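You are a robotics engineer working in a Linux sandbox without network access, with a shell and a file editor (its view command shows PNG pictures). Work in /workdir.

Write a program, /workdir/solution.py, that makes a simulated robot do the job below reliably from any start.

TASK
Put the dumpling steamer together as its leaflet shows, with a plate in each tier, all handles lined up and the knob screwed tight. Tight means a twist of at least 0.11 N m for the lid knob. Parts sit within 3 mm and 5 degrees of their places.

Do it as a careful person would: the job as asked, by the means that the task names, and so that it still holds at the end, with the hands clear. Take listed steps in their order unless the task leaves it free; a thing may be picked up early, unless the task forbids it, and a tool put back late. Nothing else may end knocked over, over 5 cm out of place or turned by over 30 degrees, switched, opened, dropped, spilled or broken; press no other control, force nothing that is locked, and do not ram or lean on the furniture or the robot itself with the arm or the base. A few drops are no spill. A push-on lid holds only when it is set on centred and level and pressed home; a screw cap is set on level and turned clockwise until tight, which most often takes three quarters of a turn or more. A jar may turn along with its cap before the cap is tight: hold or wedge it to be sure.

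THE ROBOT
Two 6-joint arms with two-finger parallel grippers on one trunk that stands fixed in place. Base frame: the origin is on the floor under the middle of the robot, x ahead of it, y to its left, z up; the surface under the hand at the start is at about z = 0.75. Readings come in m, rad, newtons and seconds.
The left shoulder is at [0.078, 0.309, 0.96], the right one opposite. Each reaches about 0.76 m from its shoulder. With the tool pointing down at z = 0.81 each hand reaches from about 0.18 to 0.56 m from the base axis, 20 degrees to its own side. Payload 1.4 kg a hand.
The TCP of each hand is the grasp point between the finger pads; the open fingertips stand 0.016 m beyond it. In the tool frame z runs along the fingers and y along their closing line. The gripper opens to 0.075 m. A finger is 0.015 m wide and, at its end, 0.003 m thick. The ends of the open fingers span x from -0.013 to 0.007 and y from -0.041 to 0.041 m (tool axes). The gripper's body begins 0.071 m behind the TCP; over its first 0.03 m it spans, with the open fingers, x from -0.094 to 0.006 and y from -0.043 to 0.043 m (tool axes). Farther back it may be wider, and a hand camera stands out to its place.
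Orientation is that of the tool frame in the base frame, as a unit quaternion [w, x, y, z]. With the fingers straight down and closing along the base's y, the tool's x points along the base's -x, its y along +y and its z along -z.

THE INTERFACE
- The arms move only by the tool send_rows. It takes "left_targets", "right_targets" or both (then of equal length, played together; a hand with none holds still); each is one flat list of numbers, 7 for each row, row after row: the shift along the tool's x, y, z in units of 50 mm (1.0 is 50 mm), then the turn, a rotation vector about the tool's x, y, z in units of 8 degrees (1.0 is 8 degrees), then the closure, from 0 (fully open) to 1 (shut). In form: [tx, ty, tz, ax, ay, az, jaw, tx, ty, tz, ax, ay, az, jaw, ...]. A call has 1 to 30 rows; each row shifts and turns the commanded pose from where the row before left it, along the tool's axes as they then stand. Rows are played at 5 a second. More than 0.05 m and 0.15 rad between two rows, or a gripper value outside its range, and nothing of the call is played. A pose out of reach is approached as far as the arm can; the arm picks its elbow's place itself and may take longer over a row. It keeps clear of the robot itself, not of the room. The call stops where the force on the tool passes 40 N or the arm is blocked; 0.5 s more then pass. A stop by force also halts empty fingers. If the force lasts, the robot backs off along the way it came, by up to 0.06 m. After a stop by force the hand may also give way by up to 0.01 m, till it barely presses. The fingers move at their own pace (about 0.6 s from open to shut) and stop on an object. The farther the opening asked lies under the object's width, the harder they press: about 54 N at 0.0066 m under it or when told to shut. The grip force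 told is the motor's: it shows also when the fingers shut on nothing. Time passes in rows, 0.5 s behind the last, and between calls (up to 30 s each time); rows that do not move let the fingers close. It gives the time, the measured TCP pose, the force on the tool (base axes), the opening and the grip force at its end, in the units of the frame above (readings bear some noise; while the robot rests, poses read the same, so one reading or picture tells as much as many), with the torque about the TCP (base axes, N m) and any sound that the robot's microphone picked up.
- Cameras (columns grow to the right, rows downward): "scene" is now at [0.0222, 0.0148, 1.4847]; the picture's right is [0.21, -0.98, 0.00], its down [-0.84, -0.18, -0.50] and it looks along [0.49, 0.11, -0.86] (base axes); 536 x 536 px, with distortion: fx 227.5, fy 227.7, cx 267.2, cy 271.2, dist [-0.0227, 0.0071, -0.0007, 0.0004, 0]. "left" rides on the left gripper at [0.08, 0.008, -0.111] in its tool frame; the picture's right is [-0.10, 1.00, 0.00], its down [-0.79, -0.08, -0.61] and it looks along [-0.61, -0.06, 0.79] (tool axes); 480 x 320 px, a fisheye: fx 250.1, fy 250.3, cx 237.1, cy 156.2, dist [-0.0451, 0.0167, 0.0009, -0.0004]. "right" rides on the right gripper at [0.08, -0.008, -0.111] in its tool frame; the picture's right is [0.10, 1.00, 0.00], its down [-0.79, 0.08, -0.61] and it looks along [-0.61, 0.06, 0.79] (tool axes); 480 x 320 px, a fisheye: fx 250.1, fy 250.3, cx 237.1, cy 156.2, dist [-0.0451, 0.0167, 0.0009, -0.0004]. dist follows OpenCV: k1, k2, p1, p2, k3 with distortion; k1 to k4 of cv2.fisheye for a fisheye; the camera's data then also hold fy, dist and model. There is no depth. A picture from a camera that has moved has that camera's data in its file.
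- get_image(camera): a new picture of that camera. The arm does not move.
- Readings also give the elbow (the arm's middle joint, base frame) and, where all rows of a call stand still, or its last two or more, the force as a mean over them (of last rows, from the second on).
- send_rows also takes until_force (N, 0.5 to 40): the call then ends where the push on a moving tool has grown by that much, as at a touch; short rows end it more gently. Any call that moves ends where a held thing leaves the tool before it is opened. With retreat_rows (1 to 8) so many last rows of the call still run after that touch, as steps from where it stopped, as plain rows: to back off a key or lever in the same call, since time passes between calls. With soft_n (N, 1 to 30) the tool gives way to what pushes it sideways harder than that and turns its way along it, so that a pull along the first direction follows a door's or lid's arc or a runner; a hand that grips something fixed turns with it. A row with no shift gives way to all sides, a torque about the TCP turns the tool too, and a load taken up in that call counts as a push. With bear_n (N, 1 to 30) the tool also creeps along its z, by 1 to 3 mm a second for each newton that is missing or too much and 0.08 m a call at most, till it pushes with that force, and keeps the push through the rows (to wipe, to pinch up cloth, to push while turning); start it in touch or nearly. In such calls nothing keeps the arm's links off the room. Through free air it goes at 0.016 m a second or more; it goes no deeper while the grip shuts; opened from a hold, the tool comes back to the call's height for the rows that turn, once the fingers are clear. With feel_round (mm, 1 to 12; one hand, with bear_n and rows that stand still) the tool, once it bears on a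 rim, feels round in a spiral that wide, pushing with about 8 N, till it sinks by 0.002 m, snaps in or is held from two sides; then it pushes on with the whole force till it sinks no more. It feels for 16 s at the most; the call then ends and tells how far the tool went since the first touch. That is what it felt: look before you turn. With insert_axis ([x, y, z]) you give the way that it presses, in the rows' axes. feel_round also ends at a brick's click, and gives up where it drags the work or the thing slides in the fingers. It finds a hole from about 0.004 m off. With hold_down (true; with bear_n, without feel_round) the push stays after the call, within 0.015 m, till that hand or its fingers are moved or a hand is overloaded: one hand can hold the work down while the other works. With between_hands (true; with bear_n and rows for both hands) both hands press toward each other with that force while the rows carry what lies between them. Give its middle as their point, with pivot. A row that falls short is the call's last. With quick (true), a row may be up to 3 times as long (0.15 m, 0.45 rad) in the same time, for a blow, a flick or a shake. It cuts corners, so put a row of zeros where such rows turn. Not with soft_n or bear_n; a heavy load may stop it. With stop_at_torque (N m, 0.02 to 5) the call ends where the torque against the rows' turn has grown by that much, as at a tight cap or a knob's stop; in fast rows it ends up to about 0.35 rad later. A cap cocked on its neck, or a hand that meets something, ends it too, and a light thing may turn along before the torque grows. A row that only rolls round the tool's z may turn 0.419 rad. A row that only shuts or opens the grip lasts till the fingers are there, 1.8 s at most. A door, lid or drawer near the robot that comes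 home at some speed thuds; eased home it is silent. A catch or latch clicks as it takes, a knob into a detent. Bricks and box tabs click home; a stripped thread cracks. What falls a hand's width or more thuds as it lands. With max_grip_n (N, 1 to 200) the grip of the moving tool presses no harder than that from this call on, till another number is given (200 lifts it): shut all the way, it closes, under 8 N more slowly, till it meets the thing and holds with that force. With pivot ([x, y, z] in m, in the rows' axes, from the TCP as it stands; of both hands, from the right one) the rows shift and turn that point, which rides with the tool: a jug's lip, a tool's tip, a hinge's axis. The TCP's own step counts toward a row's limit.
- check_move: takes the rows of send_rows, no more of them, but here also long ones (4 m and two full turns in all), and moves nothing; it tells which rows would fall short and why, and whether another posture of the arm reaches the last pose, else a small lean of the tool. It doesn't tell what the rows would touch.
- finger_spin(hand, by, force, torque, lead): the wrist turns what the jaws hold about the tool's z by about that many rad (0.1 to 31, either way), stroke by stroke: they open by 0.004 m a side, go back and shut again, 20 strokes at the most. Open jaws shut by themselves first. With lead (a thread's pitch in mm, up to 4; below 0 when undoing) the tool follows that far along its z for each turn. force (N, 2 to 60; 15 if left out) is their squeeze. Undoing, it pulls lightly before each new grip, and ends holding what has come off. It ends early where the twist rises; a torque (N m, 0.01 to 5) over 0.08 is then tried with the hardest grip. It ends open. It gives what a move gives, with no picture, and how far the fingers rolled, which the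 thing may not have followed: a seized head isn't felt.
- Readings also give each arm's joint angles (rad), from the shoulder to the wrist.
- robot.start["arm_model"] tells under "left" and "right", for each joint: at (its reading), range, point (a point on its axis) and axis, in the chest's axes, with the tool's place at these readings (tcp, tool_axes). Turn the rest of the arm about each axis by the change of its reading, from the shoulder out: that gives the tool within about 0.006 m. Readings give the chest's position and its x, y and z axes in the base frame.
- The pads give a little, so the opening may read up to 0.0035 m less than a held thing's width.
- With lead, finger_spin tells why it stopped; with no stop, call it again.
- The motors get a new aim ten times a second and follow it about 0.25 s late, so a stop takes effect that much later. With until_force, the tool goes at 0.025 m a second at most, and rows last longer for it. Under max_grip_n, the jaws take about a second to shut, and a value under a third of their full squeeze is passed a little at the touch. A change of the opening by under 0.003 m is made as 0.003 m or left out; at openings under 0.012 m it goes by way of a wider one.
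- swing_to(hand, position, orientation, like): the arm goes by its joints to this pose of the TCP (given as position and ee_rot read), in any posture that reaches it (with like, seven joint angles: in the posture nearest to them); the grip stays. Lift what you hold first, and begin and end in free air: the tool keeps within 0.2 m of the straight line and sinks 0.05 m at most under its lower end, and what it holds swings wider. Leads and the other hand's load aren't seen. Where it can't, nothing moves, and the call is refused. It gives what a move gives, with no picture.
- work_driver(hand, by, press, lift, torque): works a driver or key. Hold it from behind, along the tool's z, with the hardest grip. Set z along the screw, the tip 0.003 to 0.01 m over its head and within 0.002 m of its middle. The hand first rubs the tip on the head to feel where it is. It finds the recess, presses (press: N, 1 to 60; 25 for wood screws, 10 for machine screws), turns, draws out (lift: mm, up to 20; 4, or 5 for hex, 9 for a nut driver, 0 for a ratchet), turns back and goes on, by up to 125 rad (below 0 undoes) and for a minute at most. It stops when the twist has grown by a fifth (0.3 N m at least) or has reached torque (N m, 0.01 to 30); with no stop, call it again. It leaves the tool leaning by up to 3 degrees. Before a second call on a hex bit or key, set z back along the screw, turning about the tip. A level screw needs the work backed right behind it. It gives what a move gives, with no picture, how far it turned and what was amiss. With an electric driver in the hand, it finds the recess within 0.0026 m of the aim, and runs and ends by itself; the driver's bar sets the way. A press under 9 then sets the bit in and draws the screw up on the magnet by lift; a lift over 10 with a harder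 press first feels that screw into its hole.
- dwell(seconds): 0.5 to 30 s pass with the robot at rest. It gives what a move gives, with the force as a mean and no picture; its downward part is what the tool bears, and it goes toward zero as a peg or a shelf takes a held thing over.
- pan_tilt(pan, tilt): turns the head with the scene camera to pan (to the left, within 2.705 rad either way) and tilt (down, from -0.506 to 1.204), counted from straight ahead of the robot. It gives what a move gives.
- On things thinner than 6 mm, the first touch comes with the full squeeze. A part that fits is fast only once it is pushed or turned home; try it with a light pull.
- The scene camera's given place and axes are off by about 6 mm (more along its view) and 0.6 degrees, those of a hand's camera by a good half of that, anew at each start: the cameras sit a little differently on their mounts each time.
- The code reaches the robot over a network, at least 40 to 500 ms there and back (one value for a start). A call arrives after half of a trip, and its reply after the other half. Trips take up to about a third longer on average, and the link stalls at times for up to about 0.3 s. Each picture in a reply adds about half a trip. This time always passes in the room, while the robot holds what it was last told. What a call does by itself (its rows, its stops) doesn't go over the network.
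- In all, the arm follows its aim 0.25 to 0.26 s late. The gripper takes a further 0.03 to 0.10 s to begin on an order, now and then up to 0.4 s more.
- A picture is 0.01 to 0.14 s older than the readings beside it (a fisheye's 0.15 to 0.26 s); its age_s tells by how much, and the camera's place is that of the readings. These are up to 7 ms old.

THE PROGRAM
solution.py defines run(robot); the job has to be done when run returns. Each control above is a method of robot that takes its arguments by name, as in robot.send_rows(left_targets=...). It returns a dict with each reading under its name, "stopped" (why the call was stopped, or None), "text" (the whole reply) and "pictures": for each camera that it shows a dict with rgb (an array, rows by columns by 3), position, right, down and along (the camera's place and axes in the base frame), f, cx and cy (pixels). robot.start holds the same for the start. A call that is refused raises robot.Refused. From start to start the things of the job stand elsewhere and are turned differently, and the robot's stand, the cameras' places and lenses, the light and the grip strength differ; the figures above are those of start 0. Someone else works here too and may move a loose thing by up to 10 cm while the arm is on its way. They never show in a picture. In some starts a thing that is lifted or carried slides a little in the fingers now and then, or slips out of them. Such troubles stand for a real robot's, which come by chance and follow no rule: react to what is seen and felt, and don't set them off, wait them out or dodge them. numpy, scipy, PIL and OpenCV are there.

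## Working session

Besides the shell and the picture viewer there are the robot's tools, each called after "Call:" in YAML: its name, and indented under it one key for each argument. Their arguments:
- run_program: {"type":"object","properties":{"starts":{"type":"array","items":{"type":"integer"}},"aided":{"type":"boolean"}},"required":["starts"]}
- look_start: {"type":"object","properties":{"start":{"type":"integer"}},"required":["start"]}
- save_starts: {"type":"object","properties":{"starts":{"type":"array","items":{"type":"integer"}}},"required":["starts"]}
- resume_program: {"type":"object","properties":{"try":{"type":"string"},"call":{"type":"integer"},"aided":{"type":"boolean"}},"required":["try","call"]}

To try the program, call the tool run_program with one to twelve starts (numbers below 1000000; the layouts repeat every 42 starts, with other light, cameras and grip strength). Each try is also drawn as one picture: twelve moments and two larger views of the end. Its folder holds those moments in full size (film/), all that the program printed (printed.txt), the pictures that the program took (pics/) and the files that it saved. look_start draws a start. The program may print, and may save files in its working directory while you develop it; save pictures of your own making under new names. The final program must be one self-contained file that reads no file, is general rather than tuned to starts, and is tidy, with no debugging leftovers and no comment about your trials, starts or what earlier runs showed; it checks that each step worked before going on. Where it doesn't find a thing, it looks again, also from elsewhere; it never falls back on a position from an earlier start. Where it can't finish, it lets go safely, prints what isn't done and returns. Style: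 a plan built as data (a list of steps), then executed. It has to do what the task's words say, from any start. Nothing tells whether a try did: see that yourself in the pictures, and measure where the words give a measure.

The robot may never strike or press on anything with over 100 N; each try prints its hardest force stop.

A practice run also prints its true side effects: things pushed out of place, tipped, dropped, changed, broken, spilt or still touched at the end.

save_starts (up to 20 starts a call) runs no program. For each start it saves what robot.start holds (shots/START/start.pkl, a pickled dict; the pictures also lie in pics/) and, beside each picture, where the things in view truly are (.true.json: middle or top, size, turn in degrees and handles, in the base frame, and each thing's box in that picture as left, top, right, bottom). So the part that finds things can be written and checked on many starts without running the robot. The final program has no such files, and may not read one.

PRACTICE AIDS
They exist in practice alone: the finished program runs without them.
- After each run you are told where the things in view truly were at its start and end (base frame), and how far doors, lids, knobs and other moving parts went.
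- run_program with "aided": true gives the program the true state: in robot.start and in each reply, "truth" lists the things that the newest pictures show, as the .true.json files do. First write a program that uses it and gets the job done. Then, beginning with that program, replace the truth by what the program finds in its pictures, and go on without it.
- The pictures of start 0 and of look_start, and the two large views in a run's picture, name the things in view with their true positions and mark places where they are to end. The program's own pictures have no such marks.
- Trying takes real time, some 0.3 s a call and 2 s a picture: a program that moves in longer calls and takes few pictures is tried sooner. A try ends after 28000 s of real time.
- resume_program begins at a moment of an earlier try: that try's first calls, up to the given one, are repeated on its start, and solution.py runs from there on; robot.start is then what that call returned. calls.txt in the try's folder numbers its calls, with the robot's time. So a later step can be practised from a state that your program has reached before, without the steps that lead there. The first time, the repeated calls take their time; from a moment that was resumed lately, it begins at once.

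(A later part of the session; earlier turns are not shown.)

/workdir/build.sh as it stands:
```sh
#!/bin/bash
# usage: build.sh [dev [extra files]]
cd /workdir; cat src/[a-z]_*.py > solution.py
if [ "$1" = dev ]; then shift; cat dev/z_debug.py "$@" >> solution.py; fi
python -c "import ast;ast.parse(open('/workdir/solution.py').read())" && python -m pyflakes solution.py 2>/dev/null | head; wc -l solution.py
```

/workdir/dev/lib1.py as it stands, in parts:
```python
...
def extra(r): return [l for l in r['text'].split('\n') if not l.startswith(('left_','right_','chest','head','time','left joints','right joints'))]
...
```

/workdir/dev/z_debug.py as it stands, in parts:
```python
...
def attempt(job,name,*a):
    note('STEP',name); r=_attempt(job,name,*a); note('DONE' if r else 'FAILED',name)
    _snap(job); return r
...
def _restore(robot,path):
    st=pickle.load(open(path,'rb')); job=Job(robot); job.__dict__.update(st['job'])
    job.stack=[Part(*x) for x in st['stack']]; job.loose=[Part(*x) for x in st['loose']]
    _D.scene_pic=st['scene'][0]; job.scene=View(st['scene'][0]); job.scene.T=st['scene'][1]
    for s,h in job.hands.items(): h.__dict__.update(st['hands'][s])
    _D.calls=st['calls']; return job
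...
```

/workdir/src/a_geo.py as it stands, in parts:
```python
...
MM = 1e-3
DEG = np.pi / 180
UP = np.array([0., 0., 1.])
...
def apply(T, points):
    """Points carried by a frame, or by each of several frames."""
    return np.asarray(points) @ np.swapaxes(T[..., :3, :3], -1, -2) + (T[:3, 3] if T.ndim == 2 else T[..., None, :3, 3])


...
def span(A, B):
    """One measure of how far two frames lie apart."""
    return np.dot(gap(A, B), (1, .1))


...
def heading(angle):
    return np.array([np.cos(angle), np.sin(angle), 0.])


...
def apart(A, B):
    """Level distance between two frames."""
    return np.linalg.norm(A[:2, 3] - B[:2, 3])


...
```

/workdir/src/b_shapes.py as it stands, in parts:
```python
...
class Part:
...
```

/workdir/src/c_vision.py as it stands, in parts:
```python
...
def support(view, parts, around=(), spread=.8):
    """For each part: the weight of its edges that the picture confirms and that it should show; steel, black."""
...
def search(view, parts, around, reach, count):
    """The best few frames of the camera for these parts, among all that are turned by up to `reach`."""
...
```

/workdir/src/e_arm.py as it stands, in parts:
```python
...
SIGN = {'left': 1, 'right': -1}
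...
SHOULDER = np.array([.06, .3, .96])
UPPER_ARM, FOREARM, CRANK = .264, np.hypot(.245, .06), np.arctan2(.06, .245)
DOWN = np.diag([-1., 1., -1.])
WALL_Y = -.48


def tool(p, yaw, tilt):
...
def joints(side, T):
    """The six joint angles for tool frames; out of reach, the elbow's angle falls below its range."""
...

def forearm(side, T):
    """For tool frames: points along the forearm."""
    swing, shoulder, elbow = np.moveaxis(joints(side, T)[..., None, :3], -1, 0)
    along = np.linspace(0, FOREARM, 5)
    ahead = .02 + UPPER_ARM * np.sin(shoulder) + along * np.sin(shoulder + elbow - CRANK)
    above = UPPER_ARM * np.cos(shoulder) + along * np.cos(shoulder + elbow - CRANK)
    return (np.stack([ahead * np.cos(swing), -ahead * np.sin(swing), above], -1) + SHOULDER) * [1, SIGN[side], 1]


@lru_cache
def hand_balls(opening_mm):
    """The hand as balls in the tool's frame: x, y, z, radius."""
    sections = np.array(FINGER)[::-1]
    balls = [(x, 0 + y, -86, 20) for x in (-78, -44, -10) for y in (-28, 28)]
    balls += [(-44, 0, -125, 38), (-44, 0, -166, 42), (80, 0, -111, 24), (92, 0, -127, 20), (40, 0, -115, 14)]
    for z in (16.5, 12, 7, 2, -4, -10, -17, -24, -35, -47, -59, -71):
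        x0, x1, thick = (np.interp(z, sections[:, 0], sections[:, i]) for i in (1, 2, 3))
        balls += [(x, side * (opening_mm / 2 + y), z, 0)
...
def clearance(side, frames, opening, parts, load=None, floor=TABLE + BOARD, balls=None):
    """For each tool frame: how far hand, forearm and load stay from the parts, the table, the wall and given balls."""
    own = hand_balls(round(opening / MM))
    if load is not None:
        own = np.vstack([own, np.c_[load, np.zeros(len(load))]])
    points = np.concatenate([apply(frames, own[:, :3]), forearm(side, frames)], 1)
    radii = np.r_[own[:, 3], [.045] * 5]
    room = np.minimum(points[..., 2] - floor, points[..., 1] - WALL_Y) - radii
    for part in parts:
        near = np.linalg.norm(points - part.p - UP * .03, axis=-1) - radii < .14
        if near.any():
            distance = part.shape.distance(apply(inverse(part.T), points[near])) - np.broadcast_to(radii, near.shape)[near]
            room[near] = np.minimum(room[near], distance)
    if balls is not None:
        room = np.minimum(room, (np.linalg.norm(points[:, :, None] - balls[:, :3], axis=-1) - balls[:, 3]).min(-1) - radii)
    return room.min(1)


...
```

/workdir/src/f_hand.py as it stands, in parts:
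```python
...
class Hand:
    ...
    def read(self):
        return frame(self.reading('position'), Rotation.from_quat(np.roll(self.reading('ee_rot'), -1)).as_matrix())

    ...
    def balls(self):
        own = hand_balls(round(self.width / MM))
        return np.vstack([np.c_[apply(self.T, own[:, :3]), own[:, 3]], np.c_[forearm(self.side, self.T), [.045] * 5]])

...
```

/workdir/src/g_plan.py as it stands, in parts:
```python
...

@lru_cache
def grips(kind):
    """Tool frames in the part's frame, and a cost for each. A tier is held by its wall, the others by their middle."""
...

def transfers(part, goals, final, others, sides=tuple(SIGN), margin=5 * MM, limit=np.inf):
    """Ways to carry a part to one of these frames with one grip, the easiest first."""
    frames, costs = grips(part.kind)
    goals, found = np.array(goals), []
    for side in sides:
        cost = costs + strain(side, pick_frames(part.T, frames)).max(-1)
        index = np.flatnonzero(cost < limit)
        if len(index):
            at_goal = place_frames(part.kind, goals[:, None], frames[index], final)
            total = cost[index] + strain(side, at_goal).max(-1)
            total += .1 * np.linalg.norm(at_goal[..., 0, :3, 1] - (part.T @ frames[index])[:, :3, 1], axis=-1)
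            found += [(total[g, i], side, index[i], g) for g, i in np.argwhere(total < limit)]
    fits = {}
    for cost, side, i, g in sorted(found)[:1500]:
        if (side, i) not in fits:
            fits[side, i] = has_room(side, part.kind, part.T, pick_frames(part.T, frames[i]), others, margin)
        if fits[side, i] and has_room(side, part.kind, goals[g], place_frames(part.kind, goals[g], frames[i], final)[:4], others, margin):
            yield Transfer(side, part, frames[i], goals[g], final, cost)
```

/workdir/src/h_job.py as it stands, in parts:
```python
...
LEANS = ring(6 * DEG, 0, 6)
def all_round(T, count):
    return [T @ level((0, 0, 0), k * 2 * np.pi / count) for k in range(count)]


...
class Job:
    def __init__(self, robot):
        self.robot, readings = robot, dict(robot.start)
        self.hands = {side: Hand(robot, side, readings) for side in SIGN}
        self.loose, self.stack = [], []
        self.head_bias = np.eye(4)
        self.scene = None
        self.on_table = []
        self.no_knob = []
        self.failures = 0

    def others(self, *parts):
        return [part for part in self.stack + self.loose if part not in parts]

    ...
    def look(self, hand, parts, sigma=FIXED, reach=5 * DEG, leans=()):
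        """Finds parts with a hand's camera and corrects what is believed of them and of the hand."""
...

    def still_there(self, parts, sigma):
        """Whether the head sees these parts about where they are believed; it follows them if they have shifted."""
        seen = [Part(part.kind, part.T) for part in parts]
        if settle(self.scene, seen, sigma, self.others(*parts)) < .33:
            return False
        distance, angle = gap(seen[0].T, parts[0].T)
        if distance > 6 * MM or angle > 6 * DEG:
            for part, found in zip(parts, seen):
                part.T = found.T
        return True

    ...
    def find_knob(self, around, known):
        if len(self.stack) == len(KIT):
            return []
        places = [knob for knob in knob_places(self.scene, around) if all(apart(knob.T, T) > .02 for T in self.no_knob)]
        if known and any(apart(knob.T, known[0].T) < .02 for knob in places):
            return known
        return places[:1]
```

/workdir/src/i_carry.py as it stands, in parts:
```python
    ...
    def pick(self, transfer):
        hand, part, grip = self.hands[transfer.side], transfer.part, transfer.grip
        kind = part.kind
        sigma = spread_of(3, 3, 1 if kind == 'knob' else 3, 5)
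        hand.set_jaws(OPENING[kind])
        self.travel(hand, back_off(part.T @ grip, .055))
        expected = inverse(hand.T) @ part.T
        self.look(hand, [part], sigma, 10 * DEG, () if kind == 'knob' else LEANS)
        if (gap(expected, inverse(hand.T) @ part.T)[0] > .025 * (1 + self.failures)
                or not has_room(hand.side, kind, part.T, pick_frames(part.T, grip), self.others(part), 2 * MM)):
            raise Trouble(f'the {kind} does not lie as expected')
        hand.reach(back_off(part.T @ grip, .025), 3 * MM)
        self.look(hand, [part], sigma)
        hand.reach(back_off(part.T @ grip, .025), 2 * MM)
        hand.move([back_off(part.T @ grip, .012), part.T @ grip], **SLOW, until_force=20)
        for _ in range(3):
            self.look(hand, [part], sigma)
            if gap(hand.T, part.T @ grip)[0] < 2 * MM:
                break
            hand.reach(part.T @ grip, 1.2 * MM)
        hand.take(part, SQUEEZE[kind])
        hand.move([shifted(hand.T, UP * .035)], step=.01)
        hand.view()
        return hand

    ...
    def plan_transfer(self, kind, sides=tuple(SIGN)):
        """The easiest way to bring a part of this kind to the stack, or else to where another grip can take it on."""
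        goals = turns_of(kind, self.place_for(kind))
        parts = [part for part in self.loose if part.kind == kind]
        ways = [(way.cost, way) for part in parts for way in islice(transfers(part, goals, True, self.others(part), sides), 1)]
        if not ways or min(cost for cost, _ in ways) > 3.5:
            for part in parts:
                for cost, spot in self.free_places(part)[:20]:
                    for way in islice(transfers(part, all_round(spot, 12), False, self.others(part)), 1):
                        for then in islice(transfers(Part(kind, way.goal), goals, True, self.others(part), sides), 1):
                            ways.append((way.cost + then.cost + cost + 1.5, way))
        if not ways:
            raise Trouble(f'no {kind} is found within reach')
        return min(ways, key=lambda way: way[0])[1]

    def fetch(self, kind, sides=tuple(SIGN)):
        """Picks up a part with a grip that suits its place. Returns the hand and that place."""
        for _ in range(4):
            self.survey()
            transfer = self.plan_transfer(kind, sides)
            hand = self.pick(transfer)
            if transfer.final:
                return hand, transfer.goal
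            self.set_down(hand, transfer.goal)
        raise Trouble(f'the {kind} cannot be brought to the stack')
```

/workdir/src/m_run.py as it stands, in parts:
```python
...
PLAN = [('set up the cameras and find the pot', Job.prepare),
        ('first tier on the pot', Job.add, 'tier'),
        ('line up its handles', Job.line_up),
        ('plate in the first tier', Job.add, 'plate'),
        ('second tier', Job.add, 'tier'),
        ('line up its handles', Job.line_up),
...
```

Call:
run_program:
  starts: [0]

```text
start 0: the program ran to its end; ended at 51 s after 262 calls; force stops 0; side effects: none; picture: runs/018_start0/film.png
truly, at the start (base frame, m): steamer pot middle [0.407, 0.154, 0.785], turned -91.0 degrees; steamer tier middle [0.346, 0.393, 0.784], turned -59.0 degrees; perforated plate middle [0.316, -0.077, 0.77], turned 172.0 degrees; steamer tier middle [0.516, 0.403, 0.784], turned -59.0 degrees; perforated plate middle [0.575, -0.093, 0.768], turned 76.0 degrees; steamer tier middle [0.334, 0.582, 0.784], turned -59.0 degrees; perforated plate middle [0.296, -0.248, 0.77], turned -2.0 degrees; steamer lid middle [0.504, 0.593, 0.78], turned -59.0 degrees; lid knob middle [0.486, -0.266, 0.77], turned 155.0 degrees; plate board middle [0.389, -0.143, 0.754], turned -94.0 degrees; tier board middle [0.425, 0.493, 0.754], turned -87.0 degrees
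truly, at the end (base frame, m): steamer pot middle [0.407, 0.154, 0.785], turned -91.0 degrees; steamer tier middle [0.346, 0.393, 0.784], turned -59.0 degrees; perforated plate middle [0.316, -0.077, 0.77], turned 172.0 degrees; steamer tier middle [0.516, 0.403, 0.784], turned -59.0 degrees; perforated plate middle [0.575, -0.093, 0.768], turned 76.0 degrees; steamer tier middle [0.334, 0.582, 0.784], turned -59.0 degrees; perforated plate middle [0.296, -0.248, 0.77], turned -2.0 degrees; steamer lid middle [0.504, 0.593, 0.78], turned -59.0 degrees; lid knob middle [0.486, -0.266, 0.77], turned 155.0 degrees; tier board middle [0.425, 0.493, 0.754], turned -87.0 degrees; plate board middle [0.389, -0.143, 0.754], turned -94.0 degrees
every row is in reach
left hand would fall short: row 22, 23, 24, 25, 26, 27, 28 (row 22: the arm would meet the robot's body; short by 0.004 m and 0.0 rad; no clear posture reaches the last pose from here)
left hand would fall short: row 18, 19, 20, 21, 22, 23, 24, 25, 26, 27, 28 (row 18: the arm would meet the robot's body; short by 0.004 m and 0.0 rad; no clear posture reaches the last pose from here)
left hand would fall short: row 19, 20, 21, 22, 23, 24, 25, 26, 27, 28 (row 19: the arm would meet the robot's body; short by 0.008 m and 0.0 rad; no clear posture reaches the last pose from here)
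left hand would fall short: row 7, 8, 9, 10, 11, 12, 13, 14, 15, 16, 17, 18, 19, 20, 21, 22, 23, 24, 25, 26, 27, 28 (row 7: the arm would meet the robot's body; short by 0.005 m and 0.0 rad; no clear posture reaches the last pose from here)
every row is in reach
time 3.7 calls 2 pics 0 cpu 2
```

```bash
cd /workdir; cat > /tmp/q.py <<'EOF'
exec(open('/workdir/dev/vt.py').read())
import re
from collections import Counter
O=pickle.load(open('/workdir/runs/018_start0/check.pkl','rb'))
why=Counter(); B=[]; free=[]
for F,t in O:
    m=re.search(r'\(row (\d+): ([^;]*);(?: short by ([\d.]+))?',t)
    if not m: why['ok']+=1; free+=list(F); continue
    why[m.group(2)]+=1; r=int(m.group(1))
    if r>2: free+=list(F[:r-1])
    if 'meet' in m.group(2) and r>2: B.append((F[r-2],m.group(2)))
print(why)
def links(T):
    q=joints('left',T); sw=-q[0]; out=heading(sw); S=SHOULDER+out*.02; E=S+UPPER_ARM*(out*np.sin(q[1])+UP*np.cos(q[1])); return S,E
def seg(P,a,b):
    t=np.clip((P-a)@(b-a)/((b-a)@(b-a)),0,1); return np.linalg.norm(P-a-t[:,None]*(b-a),axis=1)
def feats(T):
    own=hand_balls(75); P=apply(T,own[:,:3]); R=own[:,3]; S,E=links(T)
    fa=forearm('left',T)
    d=[seg(P,S,E)-R, seg(P,SHOULDER,SHOULDER-UP*.07)-R, seg(P,np.zeros(3),UP*1.5)-R, seg(P,np.array([0,-.3,.9]),np.array([0,.3,.9]))-R]
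    return [x.min()/MM for x in d],[x.argmin() for x in d]
rows=[(feats(T),T,w) for T,w in B]
for (f,i),T,w in sorted(rows,key=lambda r:np.argmin(r[0][0])*1000+min(r[0][0]))[::3]: print(np.round(f).astype(int),i[int(np.argmin(f))],(T[:3,3]/MM).round().astype(int),(joints('left',T)/DEG).round().astype(int),w[10:])
Ff=np.array([feats(T)[0] for T in free]); print('free min',np.percentile(Ff,[0,.5,2],axis=0))
EOF
python /tmp/q.py
```

```text
Counter({"the arm would meet the robot's body": 188, 'joint 4 at its end (1 is at the shoulder)': 41, 'ok': 28, 'joint 6 at its end (1 is at the shoulder)': 2, "the arm can't take that pose from this posture": 1})
[ 28  62 257 128] 9 [140 378 995] [-44 -58 133  72  90   1] uld meet the robot's body
[ 32  74 289 104] 8 [ 32 409 968] [-105  -40  133   74   92    8] uld meet the robot's body
[ 32  47 137 102] 9 [141 147 933] [ 59 -38 142  51  83 -14] uld meet the robot's body
[ 33  48 348 110] 8 [199 398 899] [-37 -31 145  47  83 -19] uld meet the robot's body
[ 36  50 333 104] 8 [128 456 927] [-69 -36 142  52  83 -17] uld meet the robot's body
[ 37  61 282 142] 8 [144 411 969] [-51 -43 135  66  95  12] uld meet the robot's body
[ 37  58 130  90] 9 [143 151 896] [ 62 -20 139  51  88 -10] uld meet the robot's body
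[ 38  68 259 145] 8 [189 269 925] [ 10 -23 135  66  91  13] uld meet the robot's body
[ 39  59 240 124] 9 [261 185 943] [ 31 -41 147  30  92   2] uld meet the robot's body
[ 40  64 323 146] 9 [224 350 930] [-17 -27 136  56  88  -6] uld meet the robot's body
[ 42  58 176 111] 8 [157 185 947] [ 53 -38 138  61  97  19] uld meet the robot's body
[ 43  60 146  90] 9 [175 122 929] [ 61 -35 144  39  99  14] uld meet the robot's body
[ 43  61 208 124] 130 [165 239 933] [ 34 -35 138  74  78 -77] uld meet the robot's body
[ 45  60 328 142] 9 [181 448 925] [-48 -31 140  47  97  15] uld meet the robot's body
[ 45  64 221 120] 8 [159 298 938] [  0 -45 141  72  98  32] uld meet the robot's body
[ 46  67 344 141] 9 [139 438 887] [-64 -14 138  54  91  15] uld meet the robot's body
[ 46  64 235 102] 9 [229 205 862] [ 30 -18 146  35  95  17] uld meet the robot's body
[ 46  62 336 126] 9 [183 457 867] [-49 -24 150  31  98  19] uld meet the robot's body
[ 48  57 319 111] 130 [110 378 969] [-85 -51 136  85  61 -70] uld meet the robot's body
[ 48  67 162  94] 148 [177 233 906] [ 34 -35 145  62 106  63] uld meet the robot's body
[ 49  60 328 117] 106 [ 93 397 963] [-87 -47 136  80  67 -63] uld meet the robot's body
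[ 51  58 309  86] 8 [101 402 935] [-79 -50 143  69  73 -44] uld meet the robot's body
[ 52  66 196 105] 21 [109 249 996] [ 45 -49 128  87  83 -25] uld meet the robot's body
[ 52  60 254 124] 148 [167 345 885] [-29 -33 149  58  95  38] uld meet the robot's body
[ 59  59 365  91] 9 [147 516 883] [-70 -38 161  12  86  -4] uld meet the robot's body
[ 62  68 246 105] 7 [226 348 843] [  3 -40 167  25 120  43] uld meet the robot's body
[ 85  94 331 151] 154 [209 353 850] [-15 -19 150  47  80 -78] uld meet the robot's body
[100 118 151 120] 9 [207  73 853] [ 57  -3 138  23  90   0] uld meet the robot's body
[116 125 307 182] 7 [229 388 786] [-22  -4 158  13 108  53] uld meet the robot's body
[146 155 454 169] 7 [ 59 524 793] [-81   2 151  17 116  67] uld meet the robot's body
[ 66  40 328  95] 9 [251 315 823] [ -8 -26 165  12  82 -14] uld meet the robot's body
[ 50  47 347  95] 9 [197 459 844] [-49 -24 158  17  89  -2] uld meet the robot's body
[ 68  59 312 101] 8 [228 305 843] [-15 -39 165  27  67 -37] uld meet the robot's body
[ 88  73 375 114] 9 [215 484 836] [-52 -20 162   1  85  -7] uld meet the robot's body
[100  93 399 115] 9 [149 524 804] [-70  -1 151   8  85 -12] uld meet the robot's body
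[127 118 417 124] 9 [133 546 810] [-79  -3 154   2  76 -25] uld meet the robot's body
[146 142 441 180] 9 [257 540 841] [-54  -4 151  -9  82  -9] uld meet the robot's body
[188 209 -20  57] 7 [ 41 -58 973] [ 99  -6 119  29 109  22] uld meet the robot's body
[221 324 -12 178] 8 [ 124  -63 1073] [ 91  11  75  76 129  63] uld meet the robot's body
[202 288  -6  63] 8 [ 61 -57 972] [89 18 85 69 98 43] uld meet the robot's body
[205 313  -3 163] 10 [  81  -45 1070] [ 91  11  71  82 111  54] uld meet the robot's body
[142 308  -2  96] 8 [  16  -73 1011] [95 28 62 84 93 25] uld meet the robot's body
[145 164   2  24] 4 [ 55 -30 934] [ 94 -10 131  21  99  11] uld meet the robot's body
[129 149   3  16] 0 [ 48 -10 931] [ 86 -18 139  16  74 -17] uld meet the robot's body
[181 215 106 107] 9 [191  -2 866] [ 65  18 110  44  94  25] uld meet the robot's body
[138 152 101   0] 9 [168  93 875] [ 80 -16 147  31 128  62] uld meet the robot's body
[49 65 70 22] 94 [ 68 129 891] [ 87 -24 143  48  96  24] uld meet the robot's body
[ 49  63 136  25] 18 [ 59 160 924] [ 61 -45 147  65  52 -71] uld meet the robot's body
[112 112 158  40] 9 [206 141 840] [ 61 -20 158  16 117  44] uld meet the robot's body
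[ 96 107 167  69] 9 [179 176 828] [ 40  -8 148  36  94  42] uld meet the robot's body
[183 190 116  80] 9 [210  33 797] [ 61  17 130  18  99  32] uld meet the robot's body
[126 130 173 125] 9 [221  92 785] [ 52  16 135  19  91   4] uld meet the robot's body
[223 215 162 157] 9 [239 -35 794] [ 62  20 136 -15  91   1] uld meet the robot's body
free min [[ 27.32  34.03 -23.06   0.25]
 [ 34.42  49.61  -8.1   19.63]
 [ 40.7   60.49   7.02  37.03]]
```

```bash
cd /workdir; cat >> /tmp/q.py <<'EOF'
print('----')
for F,t in O:
    m=re.search(r'\(row (\d+): ([^;]*);(?: short by ([\d.]+))?',t)
    if m and 'meet' in m.group(2) and int(m.group(1))>2:
        r=int(m.group(1)); T=F[r-2]; f,i=feats(T)
        if f[0]>62 and f[1]>62 and f[2]>15 and f[3]>30:
            print(r,m.group(3),np.round(f).astype(int),'cam',(apply(T,np.array([.092,0,-.127]))/MM).round().astype(int),'tcp',(T[:3,3]/MM).round().astype(int),(joints('left',T)/DEG).round().astype(int),t[27:60])
EOF
python /tmp/q.py | sed -n '/----/,$p' | awk 'NR%2==1'
```

```text
----
9 0.012 [172 167 169 164] cam [200 180 862] tcp [230  38 802] [ 53  10 143  -1  77 -22]  row 9, 10, 11, 12, 13, 14, 15, 1
11 0.011 [ 88  73 375 114] cam [106 380 880] tcp [215 484 836] [-52 -20 162   1  85  -7]  row 11, 12, 13, 14, 15, 16, 17, 
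14 0.009 [129 141 388 194] cam [215 347 931] tcp [203 455 818] [-51   1 143  31  96  45]  row 14, 15, 16, 17, 18, 19, 20, 
8 0.01 [142 136 434 169] cam [117 439 848] tcp [264 485 819] [-52  -5 159 -12  67 -26]  row 8, 9, 10, 11, 12, 13, 14, 15
27 0.005 [238 393  86  58] cam [ -15 -105  992] tcp [ 101 -170  910] [ 87  40  65  62 109  56]  row 27, 28 (row 27: the arm woul
7 0.006 [137 120 262 157] cam [171 224 853] tcp [315 174 815] [ 29  -3 158 -15  96   8]  row 7, 8, 9, 10, 11, 12, 13, 14,
3 0.012 [177 159 441 204] cam [171 428 831] tcp [284 529 791] [-47  11 151 -21  87  -4]  row 3, 4, 5, 6, 7, 8, 9, 10, 11,
12 0.01 [175 193 134 107] cam [124  97 930] tcp [206  -6 845] [ 65  13 122  24  95  13]  row 12, 13, 14, 15, 16, 17, 18, 
17 0.009 [ 89  99 371  79] cam [-42 389 892] tcp [ 81 479 856] [-106  -29  158   34   52  -65]  row 17, 18, 19, 20, 21, 22, 23, 
12 0.003 [ 83  97 193 127] cam [145 220 924] tcp [220 135 816] [ 46   4 140  25  90  -3]  row 12, 13, 14, 15, 16, 17, 18, 
18 0.005 [ 62  68 246 105] cam [123 235 881] tcp [226 348 843] [  3 -40 167  25 120  43]  row 18, 19, 20, 21, 22, 23, 24, 
4 0.006 [146 142 441 180] cam [142 439 874] tcp [257 540 841] [-54  -4 151  -9  82  -9]  row 4, 5, 6, 7, 8, 9, 10, 11, 12
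16 0.006 [109 120 205 149] cam [199 296 874] tcp [219 143 844] [ 27 -21 160  13  56 -46]  row 16, 17, 18, 19, 20, 21, 22, 
9 0.013 [183 190 116  80] cam [100  93 891] tcp [210  33 797] [ 61  17 130  18  99  32]  row 9, 10, 11, 12, 13, 14, 15, 1
12 0.008 [ 64  63 367 103] cam [ 98 374 906] tcp [104 529 881] [-74 -37 161  12 100  10]  row 12, 13, 14, 15, 16, 17, 18, 
13 0.003 [146 155 454 169] cam [181 454 863] tcp [ 59 524 793] [-81   2 151  17 116  67]  row 13, 14, 15, 16, 17, 18, 19, 
7 0.013 [157 154 212 147] cam [165 163 873] tcp [309 168 812] [ 34   3 147   4 108  32]  row 7, 8, 9, 10, 11, 12, 13, 14,
20 0.01 [ 88  99 251 148] cam [170 354 945] tcp [214 251 836] [ 22 -16 151  37  83 -45]  row 20, 21, 22, 23, 24, 25, 26, 
7 0.004 [158 198 147 149] cam [176 117 979] tcp [210  22 858] [ 62  21 108  47  89  -8]  row 7, 8, 9, 10, 11, 12, 13, 14,
11 0.01 [222 233 147 148] cam [249 132 899] tcp [214  -2 826] [ 59  15 125  21  72 -43]  row 11, 12, 13, 14, 15, 16, 17, 
```

```bash
cd /workdir; cat >> /tmp/q.py <<'EOF'
print('====')
im=np.full((620,1500,3),255,np.uint8)
def put(P,c,r=1):
    for p in P:
        cv2.circle(im,(int(560-p[1]*800),int(480-p[0]*800)),r,c,-1)
        cv2.circle(im,(int(900+p[0]*900),int(1300-p[2]*1000-150)),r,c,-1)
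cam=np.array([[.092,0,-.127]]); tip=np.array([[0,0,.016]])
for T in free[::2]: put(apply(T,cam),(230,200,200)); put(apply(T,tip),(200,230,200))
for T,w in B:
    f,i=feats(T); odd=f[0]>62 and f[1]>62 and f[2]>15 and f[3]>30
    put(apply(T,cam),(255,0,0) if odd else (120,120,120),3); put(apply(T,tip),(0,0,255) if odd else (0,160,0),3)
    if odd:
        a,b=apply(T,cam)[0],apply(T,tip)[0]
        cv2.line(im,(int(560-a[1]*800),int(480-a[0]*800)),(int(560-b[1]*800),int(480-b[0]*800)),(0,0,0)); cv2.line(im,(int(900+a[0]*900),int(1150-a[2]*1000)),(int(900+b[0]*900),int(1150-b[2]*1000)),(0,0,0))
put([SHOULDER,(0,0,.96)],(255,0,255),7)
cv2.imwrite('/tmp/a.png',im)
EOF
python /tmp/q.py >/dev/null && echo ok
```

```text
ok
```

View /tmp/a.png

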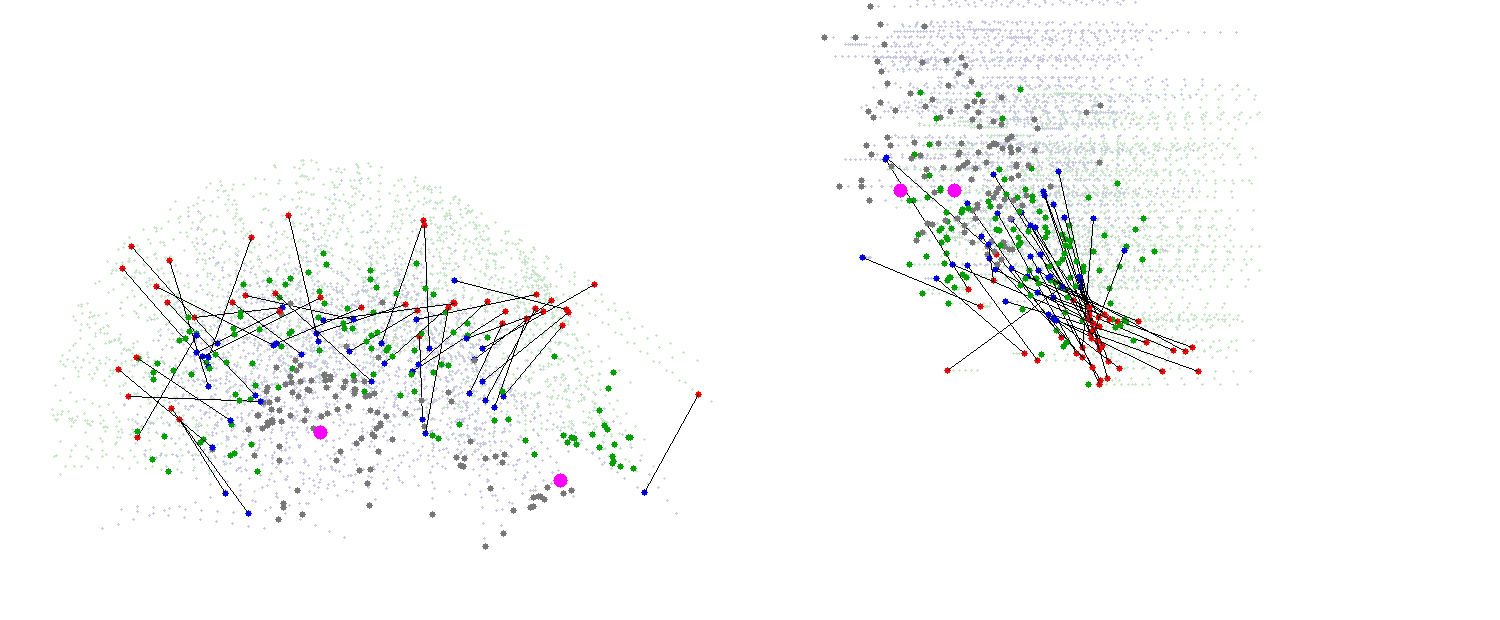

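```bash
cd /workdir; cat >> /tmp/q.py <<'EOF'
print('++++')
own=hand_balls(75)
def D(Ts,p):
    Ts=np.array(Ts); P=apply(Ts,own[:,:3]); R=own[:,3]
    box=np.stack([P[...,0]-p[0],np.abs(P[...,1])-p[1],P[...,2]-p[2]]); d=np.linalg.norm(np.maximum(box,0),axis=0)+np.minimum(box.max(0),0)
    return (d-R).min(1)
fb=np.array([r[0][0] for r in rows])*MM; ff=Ff*MM; BT=[T for T,w in B]
Pb=apply(np.array(BT),own[:,:3]); Pf=apply(np.array(free),own[:,:3])
best=[]
for X in np.arange(.15,.22,.01):
  for Y in np.arange(.42,.56,.02):
    for Z in np.arange(.8,.92,.02):
        p=(X,Y,Z); db=np.minimum(D(BT,p),np.minimum(np.minimum(fb[:,0]-.045,fb[:,1]-.06),fb[:,2])); df=D(free[::3],p)
        best.append((np.sqrt((np.maximum(db-.01,0)**2).mean()+5*(np.minimum(df,0)**2).mean()),p))
for b in sorted(best)[:5]: print(b)
p=sorted(best)[0][1]; db=np.c_[D(BT,p),fb[:,0]-.045,fb[:,1]-.06,fb[:,2]]
print(np.percentile(db.min(1),[0,10,50,90,97,100])/MM,np.percentile(D(free,p),[0,.2,1])/MM)
for d,T in zip(db,BT):
    if d.min()>.018: print((d/MM).round(),(T[:3,3]/MM).round(),(apply(T,cam)/MM).round(),(joints('left',T)/DEG).round())
EOF
python /tmp/q.py | sed -n '/++++/,$p'
```

```text
++++
(np.float64(0.00271286675552977), (np.float64(0.15), np.float64(0.44), np.float64(0.8600000000000001)))
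(np.float64(0.0027132921589770524), (np.float64(0.16), np.float64(0.42), np.float64(0.8600000000000001)))
(np.float64(0.002718569093083177), (np.float64(0.15), np.float64(0.42), np.float64(0.8600000000000001)))
(np.float64(0.002858413284220143), (np.float64(0.16), np.float64(0.44), np.float64(0.8600000000000001)))
(np.float64(0.0034087386123063585), (np.float64(0.17), np.float64(0.42), np.float64(0.8600000000000001)))
[-25.97 -14.26  -1.42  10.54  13.95  32.78] [-21.13  -9.1   -3.63]
[ 33. 193. 333.  86.] [ 101. -170.  910.] [[ -15. -105.  992.]] [ 87.  40.  65.  62. 109.  56.]
```

```bash
cd /workdir; python - <<'EOF'
s=open('src/e_arm.py').read()
s=s.replace('''WALL_Y = -.48
''','''WALL_Y = -.48
TRUNK = np.array([.165, .44, .865])    # the arms keep out of what lies behind, within and below this corner
''')
s=s.replace('''def forearm(side, T):
    """For tool frames: points along the forearm."""
    swing, shoulder, elbow = np.moveaxis(joints(side, T)[..., None, :3], -1, 0)
    along = np.linspace(0, FOREARM, 5)
    ahead = .02 + UPPER_ARM * np.sin(shoulder) + along * np.sin(shoulder + elbow - CRANK)
    above = UPPER_ARM * np.cos(shoulder) + along * np.cos(shoulder + elbow - CRANK)
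''','''def along_arm(side, T, upper, fore):
    """For tool frames: the points that lie these shares along the upper arm and along the forearm."""
    swing, shoulder, elbow = np.moveaxis(joints(side, T)[..., None, :3], -1, 0)
    ahead = .02 + upper * UPPER_ARM * np.sin(shoulder) + fore * FOREARM * np.sin(shoulder + elbow - CRANK)
    above = upper * UPPER_ARM * np.cos(shoulder) + fore * FOREARM * np.cos(shoulder + elbow - CRANK)
''')
s=s.replace('''@lru_cache
def hand_balls''','''def forearm(side, T):
    return along_arm(side, T, 1, np.linspace(0, 1, 5))


def from_body(side, frames, points):
    """How far points, a set for each tool frame, stay from the robot's trunk, column, shoulder and upper arm."""
    box = np.moveaxis(points * [1, SIGN[side], 1] - TRUNK, -1, 0)
    shoulder, elbow = np.split(along_arm(side, frames, np.array([0, 1]), 0), 2, 1)
    share = np.clip(((points - shoulder) * (elbow - shoulder)).sum(-1, keepdims=True) / UPPER_ARM ** 2, 0, 1)
    return np.min([np.linalg.norm(np.maximum(box, 0), axis=0) + np.minimum(box.max(0), 0),
                   np.linalg.norm(points[..., :2], axis=-1) - .02,
                   np.linalg.norm(points - SHOULDER * [1, SIGN[side], 1] + UP * .02, axis=-1) - .07,
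                   np.linalg.norm(points - shoulder - share * (elbow - shoulder), axis=-1) - .045], 0)


@lru_cache
def hand_balls''')
s=s.replace('''stay from the parts, the table, the wall and given balls."""''','''stay from the parts, the room, the robot and given balls."""''')
s=s.replace('''    for part in parts:
        near =''','''    room[:, :-5] = np.minimum(room[:, :-5], from_body(side, frames, points[:, :-5]) - radii[:-5])
    for part in parts:
        near =''')
open('src/e_arm.py','w').write(s)

s=open('src/g_plan.py').read()
s=s.replace('''def transfers(part, goals, final, others, sides=tuple(SIGN), margin=5 * MM, limit=np.inf):
    """Ways to carry a part to one of these frames with one grip, the easiest first."""''','''def transfers(part, goals, final, others, sides=tuple(SIGN), failed=(), margin=5 * MM):
    """Ways to carry a part to one of these frames with one grip, the easiest first; grips like the failed ones cost more."""''')
s=s.replace('''        index = np.flatnonzero(cost < limit)
''','''        for T in failed:
            cost = cost + [1.5 * (span(T, part.T @ grip) < .05) for grip in frames]
        index = np.flatnonzero(np.isfinite(cost))
''')
s=s.replace("np.argwhere(total < limit)","np.argwhere(np.isfinite(total))")
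open('src/g_plan.py','w').write(s)

s=open('src/i_carry.py').read()
s=s.replace("transfers(part, goals, True, self.others(part), sides), 1)]","transfers(part, goals, True, self.others(part), sides, self.failed), 1)]")
s=s.replace("transfers(part, all_round(spot, 12), False, self.others(part)), 1)","transfers(part, all_round(spot, 12), False, self.others(part), failed=self.failed), 1)")
s=s.replace('''            hand = self.pick(transfer)
''','''            self.failed.append(transfer.part.T @ transfer.grip)
            hand = self.pick(transfer)
            self.failed.pop()
''')
s=s.replace('''        self.look(hand, [part], sigma, 10 * DEG, () if kind == 'knob' else LEANS)
''','''        try:
            self.look(hand, [part], sigma, 10 * DEG, () if kind == 'knob' else LEANS)
        except Trouble:
            self.loose.remove(part)
            self.no_knob += [part.T] * (kind == 'knob')
            raise
''')
open('src/i_carry.py','w').write(s)

s=open('src/h_job.py').read()
s=s.replace('''        self.no_knob = []
''','''        self.no_knob = []
        self.failed = []
''')
s=s.replace('''        seen = [Part(part.kind, part.T) for part in parts]
''','''        seen = [Part(part.kind, part.T) for part in parts]
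        if self.is_hidden(parts):
            return True
''')
s=s.replace('''    def still_there(self''','''    def is_hidden(self, parts):
        """Whether other parts hide most of these from the head."""
        due, in_all = (support(self.scene, parts, around)[..., 1].sum() for around in (self.others(*parts), ()))
        return due < .5 * in_all

    def still_there(self''')
s=s.replace("if known and any(apart(knob.T, known[0].T) < .02 for knob in places):","if known and (self.is_hidden(known) or any(apart(knob.T, known[0].T) < .02 for knob in places)):")
open('src/h_job.py','w').write(s)
EOF
cat > dev/resume.sh <<'EOF'
#!/bin/bash
# usage: resume.sh RUN SNAP first_step_index [extra.py]  -> builds a dev solution that goes on from a snapshot
cd /workdir
cat > /tmp/resume.py <<EOT
def _run(robot):
    job=_restore(robot,'/workdir/runs/$1/snap$2.pkl')
    for step in PLAN[$3:]:
        if not attempt(job,*step): print('Not done',step[0]); return
EOT
shift; shift; shift
./build.sh dev /tmp/resume.py "$@"
EOF
chmod +x dev/resume.sh; ls runs/017_start0/snap* runs/017_start20/snap* | xargs -n1 basename | tr '\n' ' '; grep -E "DONE|FAILED" runs/017_start0/trace.txt | tail -3; sed -n 290,296p runs/017_start0/calls.txt | cut -c1-100; dev/resume.sh 017_start0 293 12
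```

```text
snap120.pkl snap124.pkl snap14.pkl snap189.pkl snap223.pkl snap227.pkl snap258.pkl snap289.pkl snap293.pkl snap351.pkl snap43.pkl snap47.pkl snap73.pkl snap124.pkl snap14.pkl snap151.pkl snap155.pkl snap181.pkl snap205.pkl snap225.pkl snap263.pkl snap38.pkl snap42.pkl snap70.pkl snap93.pkl snap97.pkl  475.4 c289 DONE lid
 486.3 c293 DONE line up its handles
 575.5 c351 FAILED knob on the stud
290 480.9 s send_rows
291 482.0 s send_rows
292 486.3 s send_rows
293 486.5 s get_image
294 494.0 s send_rows
295 494.2 s get_image
296 497.7 s send_rows
1721 solution.py
```

Call:
resume_program:
  try: "017_start0"
  call: 293
  aided: true

```text
start 0: the program ran to its end; ended at 599 s after 68 calls; force stops 0; side effects: none; picture: runs/019_start0/film.png
truly, at the start (base frame, m): steamer pot middle [0.407, 0.154, 0.785], turned -91.0 degrees; steamer tier middle [0.346, 0.393, 0.784], turned -59.0 degrees; perforated plate middle [0.316, -0.077, 0.77], turned 172.0 degrees; steamer tier middle [0.516, 0.403, 0.784], turned -59.0 degrees; perforated plate middle [0.575, -0.093, 0.768], turned 76.0 degrees; steamer tier middle [0.334, 0.582, 0.784], turned -59.0 degrees; perforated plate middle [0.296, -0.248, 0.77], turned -2.0 degrees; steamer lid middle [0.504, 0.593, 0.78], turned -59.0 degrees; lid knob middle [0.486, -0.266, 0.77], turned 155.0 degrees; plate board middle [0.389, -0.143, 0.754], turned -94.0 degrees; tier board middle [0.425, 0.493, 0.754], turned -87.0 degrees
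truly, at the end (base frame, m): 
knob on the stud: the right hand stopped in row 16 (right hand): the arm was blocked (forearm on something outside); the commanded pose is now the measured one
knob on the stud: the right hand stopped in row 15 (right hand): the arm was blocked (forearm on something outside); the commanded pose is now the measured one
knob on the stud: the right hand stopped in row 15 (right hand): the arm was blocked (forearm on something outside); the commanded pose is now the measured one
knob on the stud: the right hand stopped in row 15 (right hand): the arm was blocked (forearm on something outside); the commanded pose is now the measured one
knob on the stud: the left camera does not find the knob
Not done knob on the stud
time 598.9 calls 361 pics 14 cpu 8
```

```bash
cd /workdir; grep -vE "bias|in hand" runs/019_start0/trace.txt | cut -c1-230 | head -60; cat runs/017_start0/film/*.json 2>/dev/null | head -3; ls runs/019_start0/film
```

```text
   0.0 c293 STEP knob on the stud
 490.9 c294 right travel<park n1 to [ 237 -331 1001] off [-2.8 -0.6  1.0] 0.5 F [0.4 0.9 0.5] 
 490.9 c295 SURVEY stack 8 pot err [ 1.4 -0.6  0.0] yaw -0.4 tilt 0.0/0
 490.9 c295 PLAN knob right final False cost 0.1 from [ 490.0 -270.0  754.0] to [300.0  80.0 754.0] tilt 15 yaw 90 -> 120
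 495.1 c296 right jaws 54 -> 53.6 0.1
 499.2 c297 right travel<pick n1 to [ 494 -280  840] off [3.7 1.1 2.2] 0.3 F [-5.8 -0.9 -0.2] 
 499.2 c298   pic2 look<pick<fetch q 0.75 (0+46) moved 6.2 0.6 knob err [ 3.5 -3.3 -4.4] yaw 0.0 tilt 0.1/0 [0.1s]
 501.1 c299 right reach<pick n1 to [ 490 -277  806] off [ 0.3 -1.1 -1.6] 0.4 F [ 0.1 -0.5  0.4] 
 501.1 c300   pic3 look<pick<fetch q 0.74 (0+51) moved 1.2 0.8 knob err [ 3.6 -3.3 -4.3] yaw 0.0 tilt 0.2/0 [0.1s]
 502.5 c301 right reach<pick n1 to [ 489 -276  806] off [-0.4 -0.1 -1.7] 0.1 F [ 1.9 -0.4 -2.0] 
 504.9 c302 right pick<fetch n2 to [ 490 -273  786] off [0.2 0.5 3.0] 0.4 F [ 1.4 -0.7  1.1] 
 504.9 c303   pic4 look<pick<fetch q 0.75 (0+54) moved 0.9 0.7 knob err [ 3.6 -3.3 -4.1] yaw 0.0 tilt 0.3/0 [0.1s]
 506.4 c304 right reach<pick n1 to [ 488 -274  782] off [-1.4 -0.5 -0.5] 0.4 F [ 0.3 -0.2  0.7] 
 507.4 c305 right reach<pick n1 to [ 492 -273  783] off [ 2.2 -0.1  0.1] 0.3 F [ 3.8  0.5 -1.2] 
 508.5 c306 right reach<pick n1 to [ 486 -273  782] off [-3.1  0.1 -1.4] 0.7 F [ 1.4  0.1 -0.5] 
 509.6 c307 right reach<pick n1 to [ 493 -272  786] off [3.4 0.8 3.1] 0.8 F [-0.9  0.2 -1.2] 
 509.6 c308   pic5 look<pick<fetch q 0.75 (0+54) moved 1.3 0.6 knob err [ 3.7 -3.6 -3.9] yaw 0.0 tilt 0.4/0 [0.1s]
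 511.1 c309 right reach<pick n1 to [ 490 -274  782] off [ 0.1 -0.1 -1.0] 0.1 F [-2.5  0.7  1.1] 
 511.1 c310   pic6 look<pick<fetch q 0.75 (0+54) moved 1.4 0.4 knob err [ 3.6 -3.8 -4.0] yaw 0.0 tilt 0.5/0 [0.1s]
 513.5 c311 right jaws 0 -> 30.9 20.2
 515.2 c312 right pick<fetch n1 to [ 488 -273  817] off [-1.7 -0.5  1.7] 0.2 F [-3.0  0.2 -1.9] 
 515.2 c313   pic7 find_load<view<pick q 0.78 (0+36) moved 1.0 1.2 knob [0.0s]
 520.5 c314 right travel<set_down n3 to [303  76 809] off [ 0.6 -2.1 -1.1] 0.3 F [-1.3 -1.9  0.3] 
 520.5 c315   pic8 find_load<view<set_down q 0.78 (0+36) moved 0.1 0.4 knob [0.0s]
 522.1 c316   TEXT ['the right forearm leant on something, up to 7 N']
 522.1 c316 right reach<set_down n1 to [305  85 804] off [3.4 7.6 8.1] 1.7 F [-0.4 -2.3  1.4] 
 523.2 c317   TEXT ['the right forearm leant on something, up to 8 N']
 523.2 c317 right reach<set_down n1 to [308  87 802] off [5.9 9.4 5.9] 2.6 F [1.3 1.5 3.4] 
 524.5 c318   TEXT ['the right forearm leant on something, up to 6 N']
 524.5 c318 right reach<set_down n1 to [307  86 801] off [4.9 8.2 5.6] 2.3 F [ 0.2 -0.3  4.2] 
 525.6 c319   TEXT ['the right forearm leant on something, up to 7 N']
 525.6 c319 right reach<set_down n1 to [306  84 802] off [4.5 6.1 6.2] 1.5 F [-0.8 -2.3  4.3] 
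 530.0 c320   TEXT ['the right forearm leant on something, up to 16 N', 'stops so far: 1', 'stopped in row 16 (right hand): the arm was blocked (forearm on something outside); the commanded pose is now the measured one']
 530.0 c320 TROUBLE the right hand stopped in row 16 (right hand): the arm was blocked (forearm on something outside); the commanded pose is now the measured one play<move<set_down
 531.7 c321   TEXT ['stops so far: 1']
 531.7 c321 right put_away<recover n1 to [314  97 822] off [-4.1 -7.3 -4.8] 2.5 F [ 0.5  0.7 -0.8] 
 533.3 c322   TEXT ['stops so far: 1']
 533.3 c322 right travel<set_down n1 to [302  78 812] off [0.2 0.6 2.3] 0.4 F [ 3.0  4.5 -0.5] 
 533.3 c323   pic9 find_load<view<set_down q 0.78 (0+36) moved 0.1 0.1 knob [0.0s]
 534.9 c324   TEXT ['the right forearm leant on something, up to 4 N', 'stops so far: 1']
 534.9 c324 right reach<set_down n1 to [304  83 802] off [2.0 4.9 6.3] 1.5 F [-2.9 -3.1  2.2] 
 536.0 c325   TEXT ['the right forearm leant on something, up to 7 N', 'stops so far: 1']
 536.0 c325 right reach<set_down n1 to [305  82 802] off [3.1 4.5 6.7] 1.0 F [-4.8 -5.9  4.0] 
 537.0 c326   TEXT ['the right forearm leant on something, up to 9 N', 'stops so far: 1']
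 537.0 c326 right reach<set_down n1 to [306  87 800] off [4.1 9.4 4.0] 2.5 F [0.0 1.0 5.1] 
 538.1 c327   TEXT ['the right forearm leant on something, up to 8 N', 'stops so far: 1']
 538.1 c327 right reach<set_down n1 to [305  84 801] off [3.3 6.3 4.8] 1.6 F [-2.4 -1.8  5.1] 
 542.3 c328   TEXT ['the right forearm leant on something, up to 17 N', 'stops so far: 2', 'stopped in row 15 (right hand): the arm was blocked (forearm on something outside); the commanded pose is now the measured one']
 542.3 c328 TROUBLE the right hand stopped in row 15 (right hand): the arm was blocked (forearm on something outside); the commanded pose is now the measured one play<move<set_down
 544.0 c329   TEXT ['stops so far: 2']
 544.0 c329 right put_away<recover n1 to [311  97 821] off [-4.5 -6.3 -5.8] 1.9 F [-1.6 -2.5 -2.1] 
 545.2 c330   TEXT ['stops so far: 2']
 545.2 c330 right travel<set_down n1 to [302  79 813] off [-0.0  1.4  3.2] 0.2 F [-2.5 -1.9  0.8] 
 545.2 c331   pic10 find_load<view<set_down q 0.78 (0+36) moved 0.0 0.0 knob [0.0s]
 546.8 c332   TEXT ['the right forearm leant on something, up to 5 N', 'stops so far: 2']
 546.8 c332 right reach<set_down n1 to [305  83 802] off [2.9 5.1 6.0] 1.3 F [-0.9  0.8  2.4] 
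 547.9 c333   TEXT ['the right forearm leant on something, up to 6 N', 'stops so far: 2']
 547.9 c333 right reach<set_down n1 to [305  83 801] off [3.2 5.6 5.0] 1.5 F [-0.1  0.2  2.6] 
 548.9 c334   TEXT ['the right forearm leant on something, up to 8 N', 'stops so far: 2']
 548.9 c334 right reach<set_down n1 to [305  83 800] off [2.7 5.7 4.5] 1.6 F [1.2 2.6 3.8] 
00_0s.png
01_29s.png
02_55s.png
03_92s.png
04_122s.png
05_157s.png
06_200s.png
07_251s.png
08_318s.png
09_435s.png
10_521s.png
11_599s.png
```

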